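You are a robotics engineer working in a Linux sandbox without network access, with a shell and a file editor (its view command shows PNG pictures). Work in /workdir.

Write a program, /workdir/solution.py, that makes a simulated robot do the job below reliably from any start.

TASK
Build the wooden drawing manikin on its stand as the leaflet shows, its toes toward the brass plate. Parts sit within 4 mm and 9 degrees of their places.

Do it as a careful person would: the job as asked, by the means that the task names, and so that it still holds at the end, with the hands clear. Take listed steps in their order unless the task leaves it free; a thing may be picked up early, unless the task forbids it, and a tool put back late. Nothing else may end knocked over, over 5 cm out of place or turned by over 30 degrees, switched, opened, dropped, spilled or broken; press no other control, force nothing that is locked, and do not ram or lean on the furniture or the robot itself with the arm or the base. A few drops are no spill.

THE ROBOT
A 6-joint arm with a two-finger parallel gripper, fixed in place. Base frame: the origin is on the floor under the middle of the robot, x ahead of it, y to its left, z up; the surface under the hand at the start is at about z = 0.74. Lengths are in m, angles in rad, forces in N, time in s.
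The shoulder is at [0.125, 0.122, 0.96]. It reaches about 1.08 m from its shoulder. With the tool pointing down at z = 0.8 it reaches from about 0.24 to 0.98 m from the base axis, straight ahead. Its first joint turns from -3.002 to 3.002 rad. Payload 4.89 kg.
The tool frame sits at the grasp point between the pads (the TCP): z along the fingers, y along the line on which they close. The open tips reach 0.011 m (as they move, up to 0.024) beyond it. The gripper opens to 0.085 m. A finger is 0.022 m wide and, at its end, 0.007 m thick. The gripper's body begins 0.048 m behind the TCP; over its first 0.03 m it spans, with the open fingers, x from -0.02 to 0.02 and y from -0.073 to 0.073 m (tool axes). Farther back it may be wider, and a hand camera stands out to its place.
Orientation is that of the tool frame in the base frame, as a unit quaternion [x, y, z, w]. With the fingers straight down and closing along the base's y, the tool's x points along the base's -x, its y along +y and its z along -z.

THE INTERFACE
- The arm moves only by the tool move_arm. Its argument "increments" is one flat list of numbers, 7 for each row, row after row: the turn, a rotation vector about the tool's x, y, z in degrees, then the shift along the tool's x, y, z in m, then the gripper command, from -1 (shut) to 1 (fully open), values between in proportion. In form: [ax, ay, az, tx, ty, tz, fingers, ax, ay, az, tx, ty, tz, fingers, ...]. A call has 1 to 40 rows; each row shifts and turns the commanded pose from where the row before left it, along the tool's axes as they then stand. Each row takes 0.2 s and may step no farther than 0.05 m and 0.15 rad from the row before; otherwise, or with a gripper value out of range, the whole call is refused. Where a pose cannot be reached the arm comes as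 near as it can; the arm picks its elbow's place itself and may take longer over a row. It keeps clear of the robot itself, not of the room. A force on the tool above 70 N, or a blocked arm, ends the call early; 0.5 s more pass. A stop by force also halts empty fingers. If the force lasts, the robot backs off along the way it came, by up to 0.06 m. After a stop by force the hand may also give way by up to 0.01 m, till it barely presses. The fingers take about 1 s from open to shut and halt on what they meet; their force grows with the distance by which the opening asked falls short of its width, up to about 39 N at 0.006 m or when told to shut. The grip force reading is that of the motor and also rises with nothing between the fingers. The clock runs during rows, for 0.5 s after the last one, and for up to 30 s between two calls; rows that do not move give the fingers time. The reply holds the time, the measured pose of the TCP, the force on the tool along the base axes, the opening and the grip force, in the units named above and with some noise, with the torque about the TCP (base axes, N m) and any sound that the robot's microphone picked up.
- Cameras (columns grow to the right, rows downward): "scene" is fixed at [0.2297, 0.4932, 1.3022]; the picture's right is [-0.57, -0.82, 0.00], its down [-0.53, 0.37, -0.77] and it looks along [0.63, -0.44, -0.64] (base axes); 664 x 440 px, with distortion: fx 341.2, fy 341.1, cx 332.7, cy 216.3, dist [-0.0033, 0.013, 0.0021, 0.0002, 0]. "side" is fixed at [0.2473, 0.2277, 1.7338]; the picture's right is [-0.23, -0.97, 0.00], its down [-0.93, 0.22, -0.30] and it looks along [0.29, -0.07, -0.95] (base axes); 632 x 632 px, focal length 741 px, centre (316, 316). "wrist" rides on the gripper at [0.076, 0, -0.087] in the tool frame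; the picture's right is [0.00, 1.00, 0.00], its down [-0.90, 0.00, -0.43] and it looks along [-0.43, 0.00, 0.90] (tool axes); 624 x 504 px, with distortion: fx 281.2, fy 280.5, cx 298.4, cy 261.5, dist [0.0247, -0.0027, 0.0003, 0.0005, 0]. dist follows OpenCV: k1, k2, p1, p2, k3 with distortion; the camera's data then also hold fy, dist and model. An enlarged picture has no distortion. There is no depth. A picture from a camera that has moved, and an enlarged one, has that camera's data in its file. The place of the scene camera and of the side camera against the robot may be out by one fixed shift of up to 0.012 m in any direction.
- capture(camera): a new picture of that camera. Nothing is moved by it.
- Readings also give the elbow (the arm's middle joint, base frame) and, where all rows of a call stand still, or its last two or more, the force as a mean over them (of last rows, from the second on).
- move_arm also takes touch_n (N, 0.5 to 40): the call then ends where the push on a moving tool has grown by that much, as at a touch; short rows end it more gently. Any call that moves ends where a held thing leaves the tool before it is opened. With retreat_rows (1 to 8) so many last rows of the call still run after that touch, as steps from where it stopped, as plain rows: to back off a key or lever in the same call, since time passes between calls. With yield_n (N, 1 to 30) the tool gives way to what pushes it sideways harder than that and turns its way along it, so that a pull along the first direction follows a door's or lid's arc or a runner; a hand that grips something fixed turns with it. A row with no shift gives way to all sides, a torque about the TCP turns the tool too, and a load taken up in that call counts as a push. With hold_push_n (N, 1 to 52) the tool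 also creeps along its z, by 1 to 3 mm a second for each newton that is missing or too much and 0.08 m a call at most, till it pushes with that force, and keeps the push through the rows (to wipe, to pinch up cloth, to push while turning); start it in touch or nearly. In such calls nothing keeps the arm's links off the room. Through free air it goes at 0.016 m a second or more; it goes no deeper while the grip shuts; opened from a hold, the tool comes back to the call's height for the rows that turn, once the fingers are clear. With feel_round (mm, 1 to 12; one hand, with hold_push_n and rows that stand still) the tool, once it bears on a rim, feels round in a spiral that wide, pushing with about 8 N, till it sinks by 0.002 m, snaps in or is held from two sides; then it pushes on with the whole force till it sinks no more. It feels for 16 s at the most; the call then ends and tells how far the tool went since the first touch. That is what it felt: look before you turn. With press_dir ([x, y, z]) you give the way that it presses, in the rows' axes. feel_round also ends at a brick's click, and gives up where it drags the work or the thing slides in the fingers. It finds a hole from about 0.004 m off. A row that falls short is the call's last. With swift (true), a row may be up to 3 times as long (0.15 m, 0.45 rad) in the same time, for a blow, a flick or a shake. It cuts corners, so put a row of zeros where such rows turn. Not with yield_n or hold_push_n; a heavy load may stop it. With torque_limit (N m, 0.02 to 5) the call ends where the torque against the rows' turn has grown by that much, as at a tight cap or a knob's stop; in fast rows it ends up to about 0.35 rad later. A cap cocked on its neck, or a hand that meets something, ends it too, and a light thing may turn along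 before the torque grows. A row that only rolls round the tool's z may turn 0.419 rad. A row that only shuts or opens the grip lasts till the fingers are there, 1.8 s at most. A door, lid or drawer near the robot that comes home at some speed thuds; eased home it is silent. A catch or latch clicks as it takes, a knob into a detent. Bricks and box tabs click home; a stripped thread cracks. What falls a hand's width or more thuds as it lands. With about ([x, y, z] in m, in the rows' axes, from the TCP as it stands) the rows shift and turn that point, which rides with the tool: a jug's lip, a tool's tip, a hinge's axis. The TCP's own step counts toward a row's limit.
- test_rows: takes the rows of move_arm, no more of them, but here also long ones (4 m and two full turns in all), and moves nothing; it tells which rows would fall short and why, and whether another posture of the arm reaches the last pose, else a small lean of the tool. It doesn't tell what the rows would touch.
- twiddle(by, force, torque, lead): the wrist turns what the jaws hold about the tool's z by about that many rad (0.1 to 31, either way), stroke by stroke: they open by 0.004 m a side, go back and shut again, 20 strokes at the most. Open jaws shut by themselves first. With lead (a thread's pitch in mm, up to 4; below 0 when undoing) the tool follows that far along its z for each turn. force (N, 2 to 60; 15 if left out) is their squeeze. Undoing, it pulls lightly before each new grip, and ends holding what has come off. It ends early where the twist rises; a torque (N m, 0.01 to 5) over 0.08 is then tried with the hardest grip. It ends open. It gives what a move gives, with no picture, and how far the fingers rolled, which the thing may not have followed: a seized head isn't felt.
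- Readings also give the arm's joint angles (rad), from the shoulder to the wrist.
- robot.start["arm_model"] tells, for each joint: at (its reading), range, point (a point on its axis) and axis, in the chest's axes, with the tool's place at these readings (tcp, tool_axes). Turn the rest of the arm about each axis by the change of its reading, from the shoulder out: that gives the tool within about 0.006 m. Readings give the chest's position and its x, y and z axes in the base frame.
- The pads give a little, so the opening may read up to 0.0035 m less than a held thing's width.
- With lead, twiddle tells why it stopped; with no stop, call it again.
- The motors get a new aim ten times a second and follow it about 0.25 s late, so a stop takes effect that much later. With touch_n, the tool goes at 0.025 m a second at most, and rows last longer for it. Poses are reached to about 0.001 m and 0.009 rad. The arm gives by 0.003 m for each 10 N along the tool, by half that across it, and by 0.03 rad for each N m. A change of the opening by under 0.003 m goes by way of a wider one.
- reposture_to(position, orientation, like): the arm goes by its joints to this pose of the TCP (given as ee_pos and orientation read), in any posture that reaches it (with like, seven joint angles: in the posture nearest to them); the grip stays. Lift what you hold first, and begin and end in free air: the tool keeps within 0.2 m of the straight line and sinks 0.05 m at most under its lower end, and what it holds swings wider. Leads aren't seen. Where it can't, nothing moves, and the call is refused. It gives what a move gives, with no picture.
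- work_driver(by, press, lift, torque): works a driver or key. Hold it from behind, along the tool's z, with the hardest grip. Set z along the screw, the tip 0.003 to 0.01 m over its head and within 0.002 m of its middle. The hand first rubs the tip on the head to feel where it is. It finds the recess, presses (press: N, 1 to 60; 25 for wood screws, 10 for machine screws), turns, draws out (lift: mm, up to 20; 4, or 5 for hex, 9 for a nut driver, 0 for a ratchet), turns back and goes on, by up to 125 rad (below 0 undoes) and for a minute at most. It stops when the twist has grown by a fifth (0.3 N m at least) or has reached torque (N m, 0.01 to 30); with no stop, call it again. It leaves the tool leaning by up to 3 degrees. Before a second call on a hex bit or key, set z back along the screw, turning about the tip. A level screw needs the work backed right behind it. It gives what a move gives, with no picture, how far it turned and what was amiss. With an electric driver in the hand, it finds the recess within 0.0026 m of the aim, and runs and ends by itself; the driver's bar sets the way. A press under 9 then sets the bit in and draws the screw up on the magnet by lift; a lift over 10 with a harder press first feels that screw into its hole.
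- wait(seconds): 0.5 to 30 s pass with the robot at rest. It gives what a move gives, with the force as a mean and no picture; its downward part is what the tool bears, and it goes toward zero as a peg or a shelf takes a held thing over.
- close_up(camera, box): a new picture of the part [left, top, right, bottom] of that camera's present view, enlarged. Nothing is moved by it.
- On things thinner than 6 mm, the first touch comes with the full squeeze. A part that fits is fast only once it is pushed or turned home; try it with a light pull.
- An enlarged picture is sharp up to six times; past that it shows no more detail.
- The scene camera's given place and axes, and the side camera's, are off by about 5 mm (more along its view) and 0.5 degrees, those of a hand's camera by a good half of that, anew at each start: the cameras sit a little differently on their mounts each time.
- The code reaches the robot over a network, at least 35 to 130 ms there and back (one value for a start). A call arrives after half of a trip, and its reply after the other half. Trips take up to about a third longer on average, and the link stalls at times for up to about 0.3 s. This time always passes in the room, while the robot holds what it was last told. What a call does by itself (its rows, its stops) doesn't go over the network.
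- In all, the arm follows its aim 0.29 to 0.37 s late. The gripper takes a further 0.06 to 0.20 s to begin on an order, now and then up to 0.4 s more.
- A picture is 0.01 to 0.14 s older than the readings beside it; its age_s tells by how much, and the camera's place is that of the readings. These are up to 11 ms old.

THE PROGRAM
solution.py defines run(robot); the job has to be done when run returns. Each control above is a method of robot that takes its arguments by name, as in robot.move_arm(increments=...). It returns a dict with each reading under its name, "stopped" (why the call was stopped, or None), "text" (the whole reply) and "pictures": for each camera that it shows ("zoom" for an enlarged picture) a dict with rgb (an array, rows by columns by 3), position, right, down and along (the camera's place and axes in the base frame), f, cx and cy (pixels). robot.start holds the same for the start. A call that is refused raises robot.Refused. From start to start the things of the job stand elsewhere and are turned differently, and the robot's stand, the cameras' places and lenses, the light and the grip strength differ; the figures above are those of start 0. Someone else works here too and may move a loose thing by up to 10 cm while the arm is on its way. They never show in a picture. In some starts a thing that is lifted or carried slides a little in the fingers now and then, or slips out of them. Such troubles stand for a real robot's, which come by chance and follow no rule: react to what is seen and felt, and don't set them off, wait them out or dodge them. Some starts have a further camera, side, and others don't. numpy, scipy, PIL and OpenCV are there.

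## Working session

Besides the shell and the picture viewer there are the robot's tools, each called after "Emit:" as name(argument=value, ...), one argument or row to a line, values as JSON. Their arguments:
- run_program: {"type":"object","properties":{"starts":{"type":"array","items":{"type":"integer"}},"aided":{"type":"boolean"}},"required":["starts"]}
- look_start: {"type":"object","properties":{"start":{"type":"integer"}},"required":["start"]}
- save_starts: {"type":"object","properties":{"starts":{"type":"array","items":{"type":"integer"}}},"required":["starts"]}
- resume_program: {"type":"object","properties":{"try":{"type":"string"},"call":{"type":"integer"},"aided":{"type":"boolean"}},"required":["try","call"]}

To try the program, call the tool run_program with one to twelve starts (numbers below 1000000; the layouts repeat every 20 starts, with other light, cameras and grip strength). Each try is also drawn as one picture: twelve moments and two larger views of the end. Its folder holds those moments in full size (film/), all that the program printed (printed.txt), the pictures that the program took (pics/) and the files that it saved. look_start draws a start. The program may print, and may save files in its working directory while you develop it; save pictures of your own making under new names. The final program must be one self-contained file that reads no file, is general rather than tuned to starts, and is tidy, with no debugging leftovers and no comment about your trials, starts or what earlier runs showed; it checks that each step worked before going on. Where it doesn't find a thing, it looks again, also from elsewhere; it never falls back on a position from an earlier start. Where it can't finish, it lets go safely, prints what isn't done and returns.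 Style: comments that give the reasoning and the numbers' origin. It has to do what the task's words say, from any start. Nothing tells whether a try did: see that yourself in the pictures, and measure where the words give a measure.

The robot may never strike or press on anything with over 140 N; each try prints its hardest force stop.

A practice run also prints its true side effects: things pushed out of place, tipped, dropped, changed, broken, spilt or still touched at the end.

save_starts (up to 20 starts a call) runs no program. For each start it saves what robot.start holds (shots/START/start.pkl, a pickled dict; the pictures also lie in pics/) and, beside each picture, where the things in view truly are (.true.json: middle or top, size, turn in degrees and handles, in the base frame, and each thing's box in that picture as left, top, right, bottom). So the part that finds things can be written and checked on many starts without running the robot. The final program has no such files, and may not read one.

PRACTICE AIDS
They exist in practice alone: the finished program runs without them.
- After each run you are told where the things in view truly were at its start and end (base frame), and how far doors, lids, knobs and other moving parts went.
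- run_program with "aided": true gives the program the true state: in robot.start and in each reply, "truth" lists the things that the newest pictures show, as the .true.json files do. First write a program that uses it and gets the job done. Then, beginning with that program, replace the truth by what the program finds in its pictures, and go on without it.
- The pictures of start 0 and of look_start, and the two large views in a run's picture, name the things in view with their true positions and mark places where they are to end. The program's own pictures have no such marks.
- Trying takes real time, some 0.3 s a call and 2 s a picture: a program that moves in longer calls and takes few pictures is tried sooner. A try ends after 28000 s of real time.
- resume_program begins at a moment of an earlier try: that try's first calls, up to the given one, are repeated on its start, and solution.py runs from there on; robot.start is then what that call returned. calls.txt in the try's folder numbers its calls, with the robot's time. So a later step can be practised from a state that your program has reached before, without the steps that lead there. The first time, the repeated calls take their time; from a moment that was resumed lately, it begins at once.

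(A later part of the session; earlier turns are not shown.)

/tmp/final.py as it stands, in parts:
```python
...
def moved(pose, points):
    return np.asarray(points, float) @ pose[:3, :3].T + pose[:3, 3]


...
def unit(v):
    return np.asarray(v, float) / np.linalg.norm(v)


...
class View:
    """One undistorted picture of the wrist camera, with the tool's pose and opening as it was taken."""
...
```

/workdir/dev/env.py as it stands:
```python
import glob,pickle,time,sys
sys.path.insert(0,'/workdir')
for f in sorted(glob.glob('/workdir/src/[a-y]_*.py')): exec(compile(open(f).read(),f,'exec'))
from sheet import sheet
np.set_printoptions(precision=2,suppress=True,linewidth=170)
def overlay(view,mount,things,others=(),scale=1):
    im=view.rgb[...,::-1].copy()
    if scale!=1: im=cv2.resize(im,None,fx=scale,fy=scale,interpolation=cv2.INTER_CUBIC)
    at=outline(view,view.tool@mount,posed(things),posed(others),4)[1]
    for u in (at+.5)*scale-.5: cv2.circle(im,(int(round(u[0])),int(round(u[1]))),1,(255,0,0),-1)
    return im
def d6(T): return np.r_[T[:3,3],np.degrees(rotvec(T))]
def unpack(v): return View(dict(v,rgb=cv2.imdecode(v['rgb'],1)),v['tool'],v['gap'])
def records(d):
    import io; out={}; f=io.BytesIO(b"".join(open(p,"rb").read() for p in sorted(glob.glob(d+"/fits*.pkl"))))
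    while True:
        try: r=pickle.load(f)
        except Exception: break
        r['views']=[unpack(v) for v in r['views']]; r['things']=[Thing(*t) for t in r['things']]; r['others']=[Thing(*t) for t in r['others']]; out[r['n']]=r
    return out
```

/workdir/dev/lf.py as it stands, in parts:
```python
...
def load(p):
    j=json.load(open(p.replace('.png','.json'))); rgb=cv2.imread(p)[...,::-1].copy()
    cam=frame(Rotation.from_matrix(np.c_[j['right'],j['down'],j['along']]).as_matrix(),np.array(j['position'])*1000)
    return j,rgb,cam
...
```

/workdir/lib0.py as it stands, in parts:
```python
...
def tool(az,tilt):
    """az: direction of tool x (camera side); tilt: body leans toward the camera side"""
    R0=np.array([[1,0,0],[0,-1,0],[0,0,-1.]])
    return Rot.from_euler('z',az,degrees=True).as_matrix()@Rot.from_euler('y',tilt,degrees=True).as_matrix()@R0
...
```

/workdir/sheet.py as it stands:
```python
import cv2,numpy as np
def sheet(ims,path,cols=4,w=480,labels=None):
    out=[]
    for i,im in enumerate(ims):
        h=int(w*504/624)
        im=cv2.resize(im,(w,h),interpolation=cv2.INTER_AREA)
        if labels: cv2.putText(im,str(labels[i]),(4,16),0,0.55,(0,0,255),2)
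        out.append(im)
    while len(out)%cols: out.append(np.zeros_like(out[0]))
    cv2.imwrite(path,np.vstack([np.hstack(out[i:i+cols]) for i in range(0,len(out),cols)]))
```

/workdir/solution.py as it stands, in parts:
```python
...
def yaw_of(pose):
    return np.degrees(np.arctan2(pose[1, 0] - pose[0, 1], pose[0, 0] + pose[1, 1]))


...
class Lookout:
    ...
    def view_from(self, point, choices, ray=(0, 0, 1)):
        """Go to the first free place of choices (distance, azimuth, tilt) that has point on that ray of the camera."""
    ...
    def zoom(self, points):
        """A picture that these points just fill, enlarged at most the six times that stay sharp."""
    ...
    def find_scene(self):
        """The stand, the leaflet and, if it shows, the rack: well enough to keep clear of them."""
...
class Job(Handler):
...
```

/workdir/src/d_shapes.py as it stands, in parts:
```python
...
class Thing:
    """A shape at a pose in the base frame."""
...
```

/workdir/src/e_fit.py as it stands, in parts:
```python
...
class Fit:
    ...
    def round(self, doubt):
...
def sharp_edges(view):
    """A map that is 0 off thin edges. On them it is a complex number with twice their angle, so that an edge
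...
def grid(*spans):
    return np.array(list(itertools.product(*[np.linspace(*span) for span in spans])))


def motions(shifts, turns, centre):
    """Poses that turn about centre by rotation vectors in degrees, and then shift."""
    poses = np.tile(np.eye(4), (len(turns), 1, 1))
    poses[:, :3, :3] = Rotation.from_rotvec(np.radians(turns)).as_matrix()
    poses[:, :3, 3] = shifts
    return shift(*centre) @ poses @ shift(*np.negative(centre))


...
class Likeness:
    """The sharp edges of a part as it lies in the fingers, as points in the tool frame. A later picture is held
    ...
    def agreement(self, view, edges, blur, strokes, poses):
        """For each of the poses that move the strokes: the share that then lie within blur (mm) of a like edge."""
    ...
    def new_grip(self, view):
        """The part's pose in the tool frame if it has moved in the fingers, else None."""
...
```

```bash
cd /workdir; cat > dev/sl4.py <<'EOF'
exec(open('dev/env.py').read())
K=pickle.load(open('/tmp/sA.pkl.keep','rb'))+pickle.load(open('/tmp/sB.pkl.keep','rb'))
def mk(v):
    w=View.__new__(View); w.rgb,w.f,w.centre,w.tool,w.gap=v; w.size=np.array(w.rgb.shape[1::-1]); return w
for run,n,r in K:
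    if r['u']>=float(sys.argv[1]): continue
    a,b=map(mk,r['views']); t=Thing(r['kind'],a.tool@r['grip'])
    L=Likeness(a,r['mount'],t,r['grip'])
    if not L.strokes.size: continue
    e=sharp_edges(b); down=unit(-b.tool[2,:3]*(1,0,1))
    vals=grid((-10,20,51),(-16,16,33),(-24,24,17))
    poses=motions(vals[:,:2]@[down,np.cross(down,(0,1,0))],vals[:,2:]*(0,1,0),(0,0,5))
    raw=L.agreement(b,e,0.4,L.strokes,poses); sc=raw-np.abs(vals)@(0.002,0.005,0.003); i=sc.argmax()
    mid=moved(r['grip'],t.shape.middle); g=L.new_grip(b)
    print(run[5:],n,r['kind'],'u %.2f'%r['u'],'true',np.round(r['E'],1),'| wide raw %.2f sc %.2f'%(raw[i],sc[i]),vals[i],np.round(moved(poses[i],mid)-mid,1),'| now',None if g is None else np.round(moved(g,t.shape.middle)-mid,1),flush=True)
EOF
python3 dev/sl4.py 0.33 | sed 's/  */ /g; s/\[ /[/g'
```

```text
021_start109 24 foot u 0.28 true [0.1 -0.2 -0.1] | wide raw 0.31 sc 0.30 [0.2 -1. 0. ] [0.8 0. -0.6] | now None
021_start109 40 shin u 0.00 true [-1.4 -0.2 -0.9] | wide raw 0.11 sc 0.09 [-10. -1. 0.] [-7. 0. -7.2] | now None
021_start109 42 shin u 0.20 true [-0.8 0. -1.6] | wide raw 0.24 sc 0.24 [-1. 0. 0.] [-0.8 0. -0.6] | now None
021_start109 44 shin u 0.20 true [-0.7 -0.5 -1.2] | wide raw 0.23 sc 0.23 [-1.6 0. 0. ] [-1.2 0. -1. ] | now None
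021_start109 71 thigh u 0.05 true [-0.3 -0.3 0.1] | wide raw 0.27 sc 0.21 [-6.4 -7. 3. ] [9.3 0. -2. ] | now None
021_start109 88 chest u 0.29 true [1. -0.3 -1.5] | wide raw 0.40 sc 0.38 [-2.8 -2. 0. ] [2. 0. -2.8] | now None
021_start208 60 thigh u 0.00 true [-0.2 0. 0.1] | wide raw 0.23 sc 0.13 [3.8 -6. -21. ] [2.8 0. 6.3] | now None
021_start214 71 thigh u 0.32 true [-0.4 -0.4 -0. ] | wide raw 0.35 sc 0.34 [-3.4 -1. 0. ] [2.6 0. -2.4] | now None
023_start207 150 forearm u 0.25 true [0. 0.1 -0.8] | wide raw 0.34 sc 0.33 [2.6 2. 0. ] [-2.6 0. 2.1] | now [-0.5 -0.4 -0.1]
023_start211 80 thigh u 0.25 true [-0.1 -0.2 -0.2] | wide raw 0.28 sc 0.27 [0.2 1. -3. ] [-1. 0. -0.3] | now None
023_start215 67 thigh u 0.30 true [0.2 -0.5 0.1] | wide raw 0.31 sc 0.31 [-0.4 0. 0. ] [0.2 0. -0.3] | now None
023_start218 69 thigh u 0.26 true [-0.3 -0.3 -0.4] | wide raw 0.37 sc 0.32 [0.8 4. -9. ] [-4.1 0. -1.2] | now None
025_start229 24 foot u 0.26 true [1.1 0.2 -0.6] | wide raw 0.29 sc 0.29 [0.8 0. 0. ] [0.6 0. 0.5] | now None
025_start229 29 foot u 0.17 true [1.7 -0.4 1.9] | wide raw 0.81 sc 0.80 [2.6 -1. 0. ] [2.2 0. 1.8] | now [2.1 0. 1.6]
025_start229 31 foot u 0.19 true [1. 0.3 3.2] | wide raw 0.87 sc 0.86 [2.6 -1. 0. ] [2.2 0. 1.7] | now [1.6 0. 2.3]
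025_start229 42 shin u 0.03 true [0.4 0.4 -0.1] | wide raw 0.08 sc 0.06 [-4.6 -2. 0. ] [-2.2 0. -4.5] | now None
025_start229 44 shin u 0.25 true [-0.6 0.3 -0.6] | wide raw 0.25 sc 0.25 [0.2 -1. 0. ] [0.8 0. -0.6] | now None
025_start229 46 shin u 0.27 true [0. 0.2 -0.3] | wide raw 0.27 sc 0.27 [-0.4 1. 0. ] [-1. 0. 0.5] | now None
025_start229 73 thigh u 0.30 true [0.1 0.1 -0.1] | wide raw 0.45 sc 0.42 [-7. -2. 0.] [5.2 0. -5.1] | now [4.3 0. -3.5]
025_start229 252 forearm u 0.15 true [1. 0.1 -2.7] | wide raw 0.44 sc 0.44 [-2.8 0. 0. ] [0.2 0. -2.8] | now [-0.8 1.6 -2.3]
025_start236 160 thigh u 0.02 true [0.6 -0. 0.6] | wide raw 0.35 sc 0.28 [2.6 -7. -12. ] [4.5 0. 5.5] | now None
025_start236 228 upper arm u 0.20 true [-0.2 -0.1 2.1] | wide raw 0.47 sc 0.46 [1.4 0. 3. ] [0.3 -0. 1.1] | now [0.7 0. 1. ]
026_start223 62 thigh u 0.03 true [-0.1 -0.2 0.5] | wide raw 0.26 sc 0.19 [8.6 -7. -3. ] [1.7 -0. 10.9] | now None
026_start226 24 foot u 0.16 true [0.8 0.3 1.5] | wide raw 0.63 sc 0.62 [2. 0. 0.] [1. 0. 1.7] | now [2. 0. 0.5]
026_start226 30 foot u 0.19 true [1.5 -0.5 3. ] | wide raw 0.60 sc 0.59 [2. 0. 3.] [1.7 0. 1.4] | now [1. 0. 2.]
027_start244 79 thigh u 0.00 true [0.2 0.2 0.2] | wide raw 0.24 sc 0.19 [1.4 -7. -3. ] [5.3 0. 4.7] | now None
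027_start246 60 thigh u 0.06 true [-31.1 -57.8 60.4] | wide raw 0.11 sc 0.10 [0.8 2. 0. ] [-2.1 0. -0.2] | now None
027_start246 115 head u 0.13 true [-0.6 0.5 -3.3] | wide raw 0.70 sc 0.69 [-0.4 2. 0. ] [-1.9 0. -0.7] | now [-1.3 0. -1.2]
027_start246 133 upper arm u 0.12 true [8.2 -1.2 -4.1] | wide raw 0.39 sc 0.30 [4.4 -8. -12. ] [6.1 -0. 2.1] | now [0. 0.4 0. ]
027_start246 135 upper arm u 0.13 true [7.8 -1. -3.3] | wide raw 0.28 sc 0.23 [-1. -8. -3.] [7.1 -0. -2.5] | now None
027_start246 137 upper arm u 0.12 true [8. -1.1 -3.4] | wide raw 0.27 sc 0.21 [2.6 -6. -6. ] [5.1 -0. 1.2] | now None
027_start249 36 foot u 0.14 true [2.6 0.1 4.7] | wide raw 0.62 sc 0.59 [4.4 -1. 3. ] [3.5 -0. 3.2] | now [5. 0. 0.9]
027_start249 38 foot u 0.23 true [-1.6 -0. 5.6] | wide raw 0.78 sc 0.76 [2.6 2. 0. ] [-0.2 0. 3.3] | now [0.5 0. 2.5]
027_start249 53 shin u 0.33 true [0.2 0.2 -0.6] | wide raw 0.32 sc 0.32 [-0.4 0. 0. ] [-0.3 0. -0.3] | now None
027_start249 55 shin u 0.33 true [0.1 -0.2 0.3] | wide raw 0.32 sc 0.32 [-0.4 0. 0. ] [-0.3 0. -0.3] | now None
027_start249 73 thigh u 0.16 true [-0.4 -0. 0.5] | wide raw 0.38 sc 0.27 [15.2 5. 21. ] [-14.8 0. 6.1] | now None
027_start259 79 thigh u 0.24 true [0.6 0. 1.3] | wide raw 0.40 sc 0.31 [-2.8 -6. 18. ] [6.9 0. 0.9] | now None
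027_start259 82 thigh u 0.02 true [0.5 -0.5 1.1] | wide raw 0.38 sc 0.25 [20. -6. -21.] [-5. 0. 19.9] | now None
```

```bash
cd /workdir; sed -n 1,175p src/e_fit.py; cat > /tmp/v2.py <<'EOF'
exec(open('dev/env.py').read())
K=pickle.load(open('/tmp/sA.pkl.keep','rb'))+pickle.load(open('/tmp/sB.pkl.keep','rb'))
ims=[]
for run,n,r in K:
    if r['u']<0.17 and np.linalg.norm(r['E'])<2.2:
        im=np.vstack([cv2.resize(v[0][...,::-1],(200,160)) for v in r['views']]).copy()
        cv2.putText(im,f"{run[-3:]} {n} {r['kind']}",(2,14),0,.45,(0,255,0),1); ims.append(im)
while len(ims)%5: ims.append(ims[0]*0)
cv2.imwrite('/tmp/v2.png',np.vstack([np.hstack(ims[i:i+5]) for i in range(0,len(ims),5)]))
EOF
python3 /tmp/v2.py
```

```text
# ---------------------------------------------------------------- fitting shapes to pictures

def first_hit(pieces, origin, rays):
    """Which of the (piece, pose) each ray meets first; -1 for none."""
    nearest, which = np.full(len(rays), np.inf), np.full(len(rays), -1)
    rays = rays / np.linalg.norm(rays, axis=1, keepdims=True)
    for index, (piece, pose) in enumerate(pieces):
        offset = moved(pose, piece.middle) - origin
        near = np.flatnonzero(offset @ offset - (rays @ offset) ** 2 < piece.radius ** 2)
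        if len(near):
            reach = piece.entry(moved(inverse(pose), origin), rays[near] @ pose[:3, :3])
            closer = reach < nearest[near]
            nearest[near[closer]], which[near[closer]] = reach[closer], index
    return which


def posed(things):
    return [(piece, thing.pose) for thing in things for piece in thing.shape.pieces]


def silhouette(view, camera, pieces):
    mask = np.zeros(view.rgb.shape[:2], np.uint8)
    for piece, pose in pieces:
        points = moved(inverse(camera) @ pose, piece.points)
        if points[:, 2].max() > 15:
            corners = np.clip(view.pixels(points), -3e4, 3e4).round().astype(np.int32)
            cv2.fillConvexPoly(mask, cv2.convexHull(corners), 1)
    return mask


def outline(view, camera, own, others, spacing):
    """Points on the visible edges of the pieces in own: in the base frame, in the picture, normals, colours."""
    found = []
    for index, (piece, pose) in enumerate(own):
        points = moved(inverse(camera) @ pose, piece.points)
        if points[:, 2].min() < 15:
            continue
        pixels = view.pixels(points)
        ring = cv2.convexHull(pixels.astype(np.float32), returnPoints=False)[:, 0]
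        sides = np.roll(pixels[ring], -1, 0) - pixels[ring]
        lengths = np.linalg.norm(sides, axis=1)
        ends = np.cumsum(lengths)
        along = np.arange(spacing / 2, ends[-1], spacing)
        side = np.searchsorted(ends, along)
        share = (1 - (ends[side] - along) / lengths[side])[:, None]
        a, b = points[ring[side]], points[np.roll(ring, -1)[side]]
        share = share / b[:, 2:] / ((1 - share) / a[:, 2:] + share / b[:, 2:])   # perspective
        spots = a + share * (b - a)
        at = view.pixels(spots)
        normals = sides[side, ::-1] * [1, -1] / lengths[side, None]
        normals *= np.sign(((at - pixels[ring].mean(0)) * normals).sum(1))[:, None]
        inside = np.all((at > 4) & (at < view.size - 5), axis=1)
        found.append((spots[inside], at[inside], normals[inside], np.full(inside.sum(), index)))
    if not found:
        return np.zeros((0, 3)), np.zeros((0, 2)), np.zeros((0, 2)), []
    spots, at, normals, index = map(np.concatenate, zip(*found))
    pieces = own + others + [(piece, view.tool) for piece in finger_pieces(round(view.gap))]
    probes = np.vstack([at - 1.5 * normals, at + 2.5 * normals])
    within, beyond = np.split(first_hit(pieces, camera[:3, 3], view.rays(probes) @ camera[:3, :3].T), 2)
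    colours = np.array([piece.colour for piece, _ in pieces] + ["none"])
    seen = (within == index) & (colours[beyond] != colours[index]) & (colours[beyond] != "hand")
    return moved(camera, spots[seen]), at[seen], normals[seen], colours[index[seen]]


def tones(rgb):
    """Yellowness, redness and brightness. Pale wood is yellow by 20 to 35 in light or shade; the rest by about 0."""
    return rgb @ np.array([[-0.6, 1, 1 / 3], [1.6, -1, 1 / 3], [-1, 0, 1 / 3]], np.float32)


# How much it speaks for a colour's edge that its inside is yellower, redder, brighter; or less so than its outside.
# This keeps an outline off the rim of the shadow next to it, which is the sharper edge in brightness alone.
EDGE_SIGNS = {"wood": (1, 0, 0.12, 0, 0, 0.02), "brass": (1, 0, 0.12, 0, 0, 0.02), "dark": (0, 1, 0.02, 0.5, 0, 0.04),
              "hole": (0, 0, 0.03, 0.3, 0, 0.3), "steel": (0, 0, 0.15, 0.5, 0.5, 0.15),
              "blue": (0, 0, 0.02, 0.3, 1, 0.1), "paper": (0, 0, 0.15, 0.3, 0.3, 0.03), "none": (0,) * 6}


def edges_across(view, at, normals, colours, reach):
    """The four clearest edges within reach pixels along each normal: their offsets, and their strengths (0 to 1)."""
    blur = max(0.8, reach / 10)
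    picture = cv2.GaussianBlur(view.rgb.astype(np.float32), (0, 0), blur)
    step = 0.6 * blur
    offsets = np.arange(-int(reach / step) - 3, int(reach / step) + 4) * step
    colour = 0
    for aside in (-1.5, 0, 1.5):   # three lines side by side quieten the grain of wood and sensor
        scan = (at + aside * blur * normals[:, ::-1] * [1, -1])[:, None] + offsets[:, None] * normals[:, None]
        colour = colour + cv2.remap(picture, scan.astype(np.float32), None, cv2.INTER_LINEAR,
                                    borderMode=cv2.BORDER_REPLICATE) / 3
    slope = np.linalg.norm(colour[:, 2:] - colour[:, :-2], axis=2)
    inward = tones(colour[:, :-4] - colour[:, 4:])
    signs = np.array([EDGE_SIGNS[name] for name in colours])
    change = (np.maximum(np.dstack([inward, -inward]), 0) * signs[:, None]).sum(2)
    before, here, after = slope[:, :-2], slope[:, 1:-1], slope[:, 2:]
    change = np.where((here > before) & (here >= after), change, 0)
    place = offsets[2:-2] + step * np.clip((before - after) / 2 / np.minimum(before - 2 * here + after, -1e-6), -1, 1)
    best = np.argsort(-change, axis=1)[:, :4]
    change = np.take_along_axis(change, best, 1)
    strength = change ** 2 / (change ** 2 + 3 ** 2) * change / np.maximum(change[:, :1], 1e-6)
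    return np.take_along_axis(place, best, 1), strength


class Fit:
    """Moves a rigid group of things, and if asked the camera's mount, till their edges lie on those in the views.

    freedom is how far the group may be off (x, y, z in mm, then turns about them in degrees), in the axes and
    about the origin of pivot; doubt is how far its edges may be off, in mm. The outcome: change (to be put before
    the things' poses), mount, match (the share of the expected edge that is found in its place), worst (that
    share in the view that agrees least) and points (how many points of the edge were in view).
    """

    def __init__(self, things, others, views, mount, pivot, freedom, doubt, mount_freedom=(0, 0)):
        self.things, self.others, self.views = things, posed(others), views
        self.pivot, self.given_mount = pivot, mount
        # Each view may be off sideways by 0.15 mm (the readings' rounding), its edges by 0.4 px (glare, blur).
        self.scale = np.r_[freedom[:3], np.radians(freedom[3:]), [mount_freedom[0]] * 3,
                           [np.radians(mount_freedom[1])] * 3, [0.15, 0.15, 0.4] * len(views)]
        self.state = np.zeros(len(self.scale))
        while True:
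            self.round(doubt)
            if doubt < 0.3:
                break
            doubt /= 2

    @property
    def change(self):
        return self.pivot @ twist((self.state * self.scale)[:6]) @ inverse(self.pivot)

    @property
    def mount(self):
        return self.given_mount @ twist((self.state * self.scale)[6:12])

    def measure(self, number, doubt):
        """For one view: the edges near the outline, and how the outline moves with the state."""
        view, values = self.views[number], self.state * self.scale
        column = 12 + 3 * number
        camera = view.tool @ self.mount @ shift(*values[column:column + 2], 0)
        own = [(piece, self.change @ pose) for piece, pose in posed(self.things)]
        spots, at, normals, colours = outline(view, camera, own, self.others, 5)
        if len(at) < 5:
            return None
        local = moved(inverse(camera), spots)
        zoom = view.f / local[:, 2]
        pull = zoom[:, None] * np.c_[normals, -(normals * local[:, :2]).sum(1) / local[:, 2]]
        pivot = self.change @ self.pivot
        turned_pull = pull @ camera[:3, :3].T @ self.pivot[:3, :3]
        slope = np.zeros((len(at), len(values)))
        slope[:, :6] = np.c_[turned_pull, np.cross((spots - pivot[:3, 3]) @ self.pivot[:3, :3], turned_pull)]
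        slope[:, 6:12] = -np.c_[pull, np.cross(local, pull)]
        slope[:, column:column + 3] = np.c_[-pull[:, :2], np.ones(len(at))]
        reach = max(3.0, 1.6 * doubt * np.median(zoom))
        offsets, strength = edges_across(view, at + values[column + 2] * normals, normals, colours, reach)
        # The shapes are good to 0.1 mm, an edge to 0.5 px; no view counts for more than 40 independent points.
        noise = np.hypot(0.5, 0.1 * zoom)
        return slope * self.scale, offsets, strength, np.full(len(at), reach), noise, \
            np.full(len(at), min(1, 40 / len(at)))

    def round(self, doubt):
        measured = [m for m in (self.measure(number, doubt) for number in range(len(self.views))) if m]
        self.match, self.worst, self.points = 0.0, 0.0, 0
        if not measured:
            return
        slope, offsets, strength, reach, noise, share = map(np.concatenate, zip(*measured))
        step = np.zeros(len(self.state))
        for narrowing in (0.6, 0.6, 0.45, 0.45, 0.3, 0.3, 0.2, 0.2):
            # Each point is drawn to its edges by how near and how clear they are; one with none has no say.
            width = np.maximum(narrowing * reach, noise)
            miss = offsets - (slope @ step)[:, None]
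            draw = strength * np.exp(-0.5 * (miss / width[:, None]) ** 2)
            total = draw.sum(1) + 1e-9
            weight = share * total / (total + 0.15) / np.maximum(noise, width / 2) ** 2
            normal = slope.T @ (slope * weight[:, None]) + np.eye(len(step))
            step = np.linalg.solve(normal, slope.T @ (weight * (draw * offsets).sum(1) / total) - self.state)
        self.state = self.state + step
        miss = np.abs(offsets - (slope @ step)[:, None])
        found = ((miss < 2 * noise[:, None]) & (strength > 0.2)).any(1)
        self.match, self.points = np.average(found, weights=share), len(found)
```

View /tmp/v2.png

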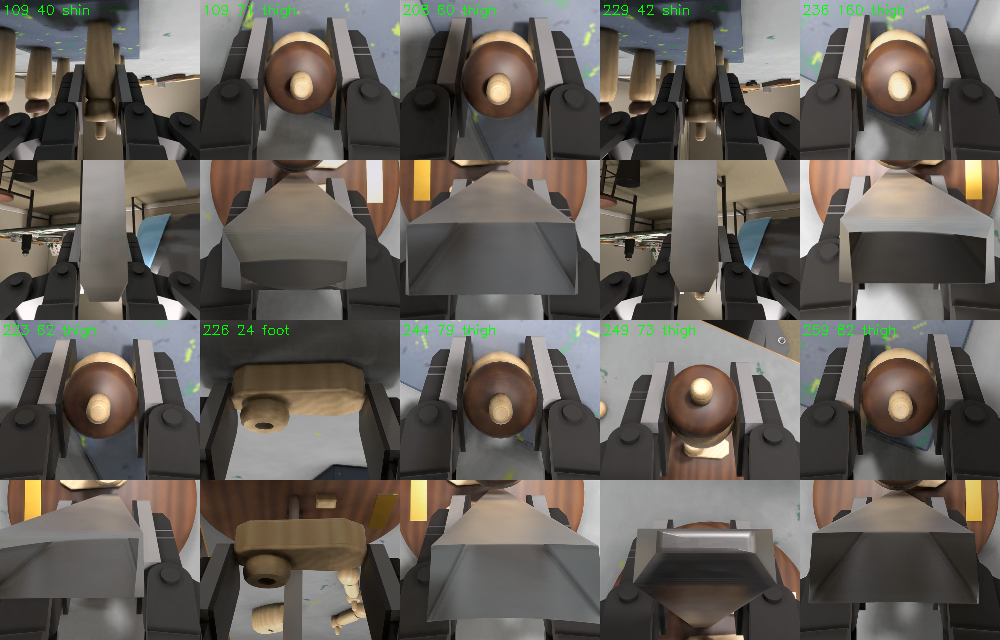

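```bash
cd /workdir; ls *.png *.md notes* 2>/dev/null | head -30; ls runs | tr '\n' ' '; echo; head -50 dev/exp2.py | cut -c1-200; head -30 dev/exp3.py | cut -c1-200;  head -30 dev/exp5.py | cut -c1-200
```

```text
017_start9 018_start0 018_start12 018_start16 018_start17 018_start3 018_start9 019_start100 019_start105 019_start109 019_start114 019_start116 019_start119 021_start109 021_start201 021_start208 021_start210 021_start214 021_start215 022_start109 023_start207 023_start210 023_start211 023_start212 023_start215 023_start218 024_start227 024_start233 025_start221 025_start228 025_start229 025_start234 025_start236 025_start247 026_start221 026_start223 026_start226 026_start228 026_start234 026_start237 027_start244 027_start246 027_start249 027_start259 
def run(robot):
    arm=Arm(robot); kin=arm.kin
    arm.go(shift(0,0,1130-arm.aim[2,3])@arm.aim,40); arm.travel(kin.swing(arm.aim,shift(520,100,1130)@pointing(150,20),45))
    seen=set()
    for q2,q4,q5 in ((.1,2.9,1.57),(.25,3.25,1.78),(.4,3.57,1.92),(.52,3.74,2.),(.63,3.9,2.09),(.86,4.17,2.27),(.1,2.95,1.23),(.14,3.04,1.05),(.58,3.79,1.67),(.4,3.6,1.57),(.6,4,1.4)):
        out=''
        for q6 in (.7,-2.4):
            for q3 in (2.55,2.6,2.65,2.7,2.74,2.78,2.82):
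                T=kin.chain(np.array([.3,q2,q3,q4+q3-2.77,q5,q6]))[0]
                t=robot.test_rows(increments=arm.rows([shift(0,0,200)@T,T]))['text']
                out+='x' if 'fall short' in t else '.'
                if 'fall short' in t and len(seen)<4 and t[:60] not in seen: seen.add(t[:60]); print(q2,q3,t[:420])
            out+=' '
        print(q2,q4,q5,out,np.round(T[:3,3]))
def run(robot):
    j=Job(robot); arm,room=j.arm,j.room; plain=j.insert
    def insert(seat,end,probes):
        if seat.kind!='forearm' or abs(robot.start['ee_pos'][0]-.4594)>.001: return plain(seat,end,probes)
        j.insert=plain
        grip=j.load.grip; P=j.place_of(seat); Rz=P[:3,:3]; ua=seat.carrier.part
        def where(): return (inverse(P)@arm.pose@grip)[:3,3]
        def at(x,y,z): return shift(*Rz@(x,y,0))@end@shift(0,0,z)@inverse(grip)
        def look(tag):
            v=j.zoom(ua.corners); save(tag,overlay(v,arm.mount,[ua])); j.load.thing.pose=arm.pose@grip
            log('LOOK',NP[0],tag,'arm',*terr(j,ua),'fore',*terr(j,j.load.thing),'stand',*terr(j,room.stand))
        look('before')
        arm.follow(line(arm.aim,at(4,0,12.5),4))
        for z in (11,10,9,8,7,6,5,4):
            arm.follow([at(4,0,z)]); arm.rest(); log('curve',where(),Rz.T@arm.force)
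            if np.linalg.norm(arm.force)>1.6: break
        look('bent'); arm.follow(line(arm.aim,at(4,0,12.5),2)); look('after')
        for x,y,f,step in ((0,4,.6,1),(-4,0,.6,1),(4,0,.7,2),(0,0,.6,1),(0,0,.7,2),(1.2,0,.6,1),(-1.2,0,.6,1),(2,0,.6,1),(-2,0,.6,1),(0,1.2,.6,1),(0,0,.6,1)):
            arm.follow(line(arm.aim,at(x,y,12.5),4)); w0=where()
            t=arm.feel(at(x,y,-2),f,step); w=where(); f0=Rz.T@arm.force; arm.rest()
            log('try',x,y,f,step,'from',w0[:2],'to',w,'touch' if t else '',f0,Rz.T@arm.force)
            look('down')
            arm.follow(line(arm.aim,at(x,y,12.5),2)); look('up')
        return plain(seat,end,probes)
    j.insert=insert
    try: j.build()
    except (Trouble,Hopeless) as e: print('stopped',e); j.give_up()
def run(robot):
    j=Job(robot); arm=j.arm; room=j.room
    j.find_scene(); j.measure_stand(calibrate=True); j.search('foot')
    rc=moved(room.rack.pose,room.rack.shape.cloud); c=moved(room.stand.pose,(0,-6,0))
    p=min(rc,key=lambda q:np.linalg.norm((q-c)[:2])); d=unit((p-c)*(1,1,0)); gap=np.linalg.norm((p-c)[:2])-70
    log('GAP',gap)
    for kind in ('forearm','shin','thigh','head'):
      try:
        t=[t for t in j.loose if t.kind==kind and lean_of(t.pose)<5][0]
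        mid=np.r_[(p-d*min(gap/2,12))[:2],room.table]; rest=rests(kind)[1]
        ax=rest[:3,np.argmax(np.ptp(t.shape.corners,axis=0))]; yaw=bearing_of(d)+90-bearing_of(ax)
        plan=None
        for h in (10,16,24):
            for r in [rest@about('z',a) for a in (ALIKE[kind][::3] if ALIKE[kind] is ROUND else ALIKE[kind])]:
                plan=plan or j.best_grip(t,[shift(0,0,h)@upright(mid,yaw+k)@r for k in(0,180)])
            if plan: break
        if not plan: log('NO PLAN',kind); continue
        j.take(t,plan[1]); j.lift(); j.reach(lambda:shift(0,0,25)@plan[2]@inverse(j.load.grip)); arm.go(plan[2]@inverse(j.load.grip),5); j.let_go(plan[2]); j.lose(t)
        for k in range(2):
            before=list(room.things); j.search(kind,j.lost_near); t=[x for x in room.things if x not in before and x.kind==kind][0]
            h=j.halfway(t,j.place_of([s for s in j.seats if s.kind==kind and not s.carrier][0]) if kind not in('forearm','upper arm') else t.pose); log('HALFWAY',kind,h and (h[0],h[1].width))
            if k and h:
                j.take(t,h[1]); j.lift(); j.set_down([h[2]]); j.lose(t); j.search(kind,j.lost_near); break
            dr=j.best_shove(t)
            if not dr: log('NO DRAG'); break
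            log('DRAG',kind,np.round(t.middle),'way',dr[1],'axis',t.pose[:3,2],'cost',dr[0].cost)
            fo=arm.follow
            def fl(poses,**kw):
                r=fo(poses,**kw); log('   move',np.round(arm.pose[:3,3],1),'F',arm.force,r); return r
            arm.follow=fl
```

```bash
cd /workdir; ls; ls /tmp/*leaf* /tmp/lf* 2>/dev/null | head; head -20 dev/lf.py | cut -c1-160; ls start0/pics; python3 - <<'EOF'
import json,glob
print(open(sorted(glob.glob('/workdir/shots/0/pics/*true.json'))[0]).read()[:900])
EOF
```

```text
__pycache__
ba0.py
dev
lib0.py
log.txt
pics
runs
sheet.py
shots
solution.py
src
start0
t1.py
tr.py
/tmp/lf105.npy
exec(open('/workdir/dev/env.py').read())
import json
def load(p):
    j=json.load(open(p.replace('.png','.json'))); rgb=cv2.imread(p)[...,::-1].copy()
    cam=frame(Rotation.from_matrix(np.c_[j['right'],j['down'],j['along']]).as_matrix(),np.array(j['position'])*1000)
    return j,rgb,cam
def sweep_of(d,n=6):
    S=pickle.load(open(d+'/states.pkl','rb'))[0]
    st=S['start']; pose=frame(Rotation.from_quat(st['orientation']).as_matrix(),np.array(st['ee_pos'])*1000); L=st['pictures']['wrist']
    m0=inverse(pose)@frame(Rotation.from_matrix(np.c_[L['right'],L['down'],L['along']]).as_matrix(),np.array(L['position'])*1000)
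    views=[]
    for p in sorted(glob.glob(d+'/pics/*zoom.png'))[:n]:
        j,rgb,cam=load(p); views.append(View(dict(j,rgb=rgb),cam@inverse(m0),85).without(S['cast']))
    th=[Thing(*t) for t in S['things']]; lf=next(t for t in th if t.kind=='leaflet'); oth=[t for t in th if t is not lf]
    return S,m0,views,lf,oth
def true_leaflet(d,lf):
    l=int(d.split('start')[1])%20
    tr=[o for r in records(d).values() if r['who']=='lean' and r['truth'] for o in r['truth'] if 'leaflet' in o['name']]
    tr+=[o for s in (l,l+200) for f in glob.glob(f'/workdir/shots/{s}/pics/*.true.json') for o in (lambda j: j if isinstance(j,list) else j.get('things',j))(jso
    tr=[o for o in tr if abs(o['size'][0]-.42)<.01]
000_scene.json
000_scene.png
000_side.json
000_side.png
000_wrist.json
000_wrist.png
{"time_s": 0.0, "things": [{"name": "manikin stand", "centre": [0.497, 0.17, 0.856], "size": [0.14, 0.14, 0.233], "yaw": -88.0, "tilt": 0, "foot_top_z": [0.74, 0.973], "box": [348, 199, 421, 325]}, {"name": "manikin foot", "centre": [0.431, 0.043, 0.75], "size": [0.022, 0.047, 0.02], "yaw": 51.0, "tilt": 0, "foot_top_z": [0.74, 0.76], "box": [445, 274, 460, 296]}, {"name": "manikin foot", "centre": [0.324, 0.052, 0.75], "size": [0.022, 0.047, 0.02], "yaw": 56.0, "tilt": 0, "foot_top_z": [0.74, 0.76], "box": [487, 314, 507, 341]}, {"name": "manikin shin", "centre": [0.551, 0.36, 0.786], "size": [0.02, 0.02, 0.068], "yaw": -106.0, "tilt": 0, "foot_top_z": [0.752, 0.82], "box": [276, 296, 289, 324]}, {"name": "manikin shin", "centre": [0.651, 0.457, 0.786], "size": [0.02, 0.02, 0.068], "yaw": -106.0, "tilt": 0, "foot_top_z": [0.752, 0.82], "box": [201, 284, 218, 311]}, {"name": "manikin thi
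```

```bash
cd /workdir; cat > dev/exp7.py <<'EOF'
def run(robot):
    j=Job(robot); arm,room=j.arm,j.room
    j.find_scene(); L=room.leaflet.pose
    mid=moved(L,(0,75,135)); facing=yaw_of(L)-90
    print(j.view_from(mid,[(d,facing+t,tilt) for d in (420,460,500) for tilt in (25,15,35) for t in (0,20,-20)],(0,-0.3,1)))
    ims=[]
    for x in (-100,100):
        v=j.zoom(moved(L,[(x+a,y,z) for a in (-105,105) for y,z in ((0,7),(148,264))])); ims.append(v.rgb[...,::-1])
    h=min(i.shape[0] for i in ims); cv2.imwrite('leaf.png',np.hstack([i[:h] for i in ims]))
    ims=[]
    for yz in (((74,135),(148,264)),((0,7),(74,135))):
        row=[]
        for x in (-140,0,140):
            v=j.zoom(moved(L,[(x+a,y,z) for a in (-70,70) for y,z in yz])); row.append(cv2.resize(v.rgb[...,::-1],(624,504)))
        ims.append(np.hstack(row))
    cv2.imwrite('leaf2.png',np.vstack(ims))
EOF
cat src/[a-y]_*.py dev/exp7.py > solution.py
```

```text
(no output)
```

Emit:
run_program(
  starts=[244],
  aided=true,
)

```text
start 244: the program ran to its end; ended at 26 s after 23 calls; force stops 0; side effects: none; picture: runs/028_start244/film.png
truly, at the start (base frame, m): manikin stand middle [0.505, 0.093, 0.856], turned 9.0 degrees; manikin foot middle [0.377, 0.167, 0.75], turned -73.0 degrees; manikin foot middle [0.585, 0.381, 0.75], turned 47.0 degrees; manikin shin middle [0.384, 0.265, 0.786], turned -99.0 degrees; manikin shin middle [0.471, 0.373, 0.786], turned -99.0 degrees; manikin thigh middle [0.462, 0.314, 0.787], turned -99.0 degrees; manikin thigh middle [0.453, 0.255, 0.787], turned -99.0 degrees; manikin pelvis middle [0.324, -0.134, 0.754], turned 129.0 degrees; manikin waist ball middle [0.621, 0.049, 0.749], turned 103.0 degrees; manikin chest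 middle [0.34, 0.026, 0.773], turned -73.0 degrees; manikin head middle [0.583, -0.098, 0.76], turned -25.0 degrees; manikin upper arm middle [0.513, -0.164, 0.752], turned -125.0 degrees; manikin forearm middle [0.402, 0.384, 0.784], turned -99.0 degrees; manikin upper arm middle [0.411, -0.081, 0.752], turned -89.0 degrees; manikin forearm middle [0.393, 0.325, 0.784], turned -99.0 degrees; leaflet middle [0.786, -0.161, 0.873], turned -95.0 degrees
truly, at the end (base frame, m): manikin stand middle [0.505, 0.093, 0.856], turned 9.0 degrees; manikin foot middle [0.377, 0.167, 0.75], turned -73.0 degrees; manikin foot middle [0.585, 0.381, 0.75], turned 47.0 degrees; manikin shin middle [0.384, 0.265, 0.786], turned -99.0 degrees; manikin shin middle [0.471, 0.373, 0.786], turned -99.0 degrees; manikin thigh middle [0.462, 0.314, 0.787], turned -99.0 degrees; manikin thigh middle [0.453, 0.255, 0.787], turned -99.0 degrees; manikin pelvis middle [0.324, -0.134, 0.754], turned 129.0 degrees; manikin waist ball middle [0.621, 0.049, 0.749], turned 103.0 degrees; manikin chest middle [0.34, 0.026, 0.773], turned -73.0 degrees; manikin head middle [0.583, -0.098, 0.76], turned -25.0 degrees; manikin upper arm middle [0.513, -0.164, 0.752], turned -125.0 degrees; manikin forearm middle [0.402, 0.384, 0.784], turned -99.0 degrees; manikin upper arm middle [0.411, -0.081, 0.752], turned -89.0 degrees; manikin forearm middle [0.393, 0.325, 0.784], turned -99.0 degrees; leaflet middle [0.786, -0.161, 0.873], turned -95.0 degrees
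True
```

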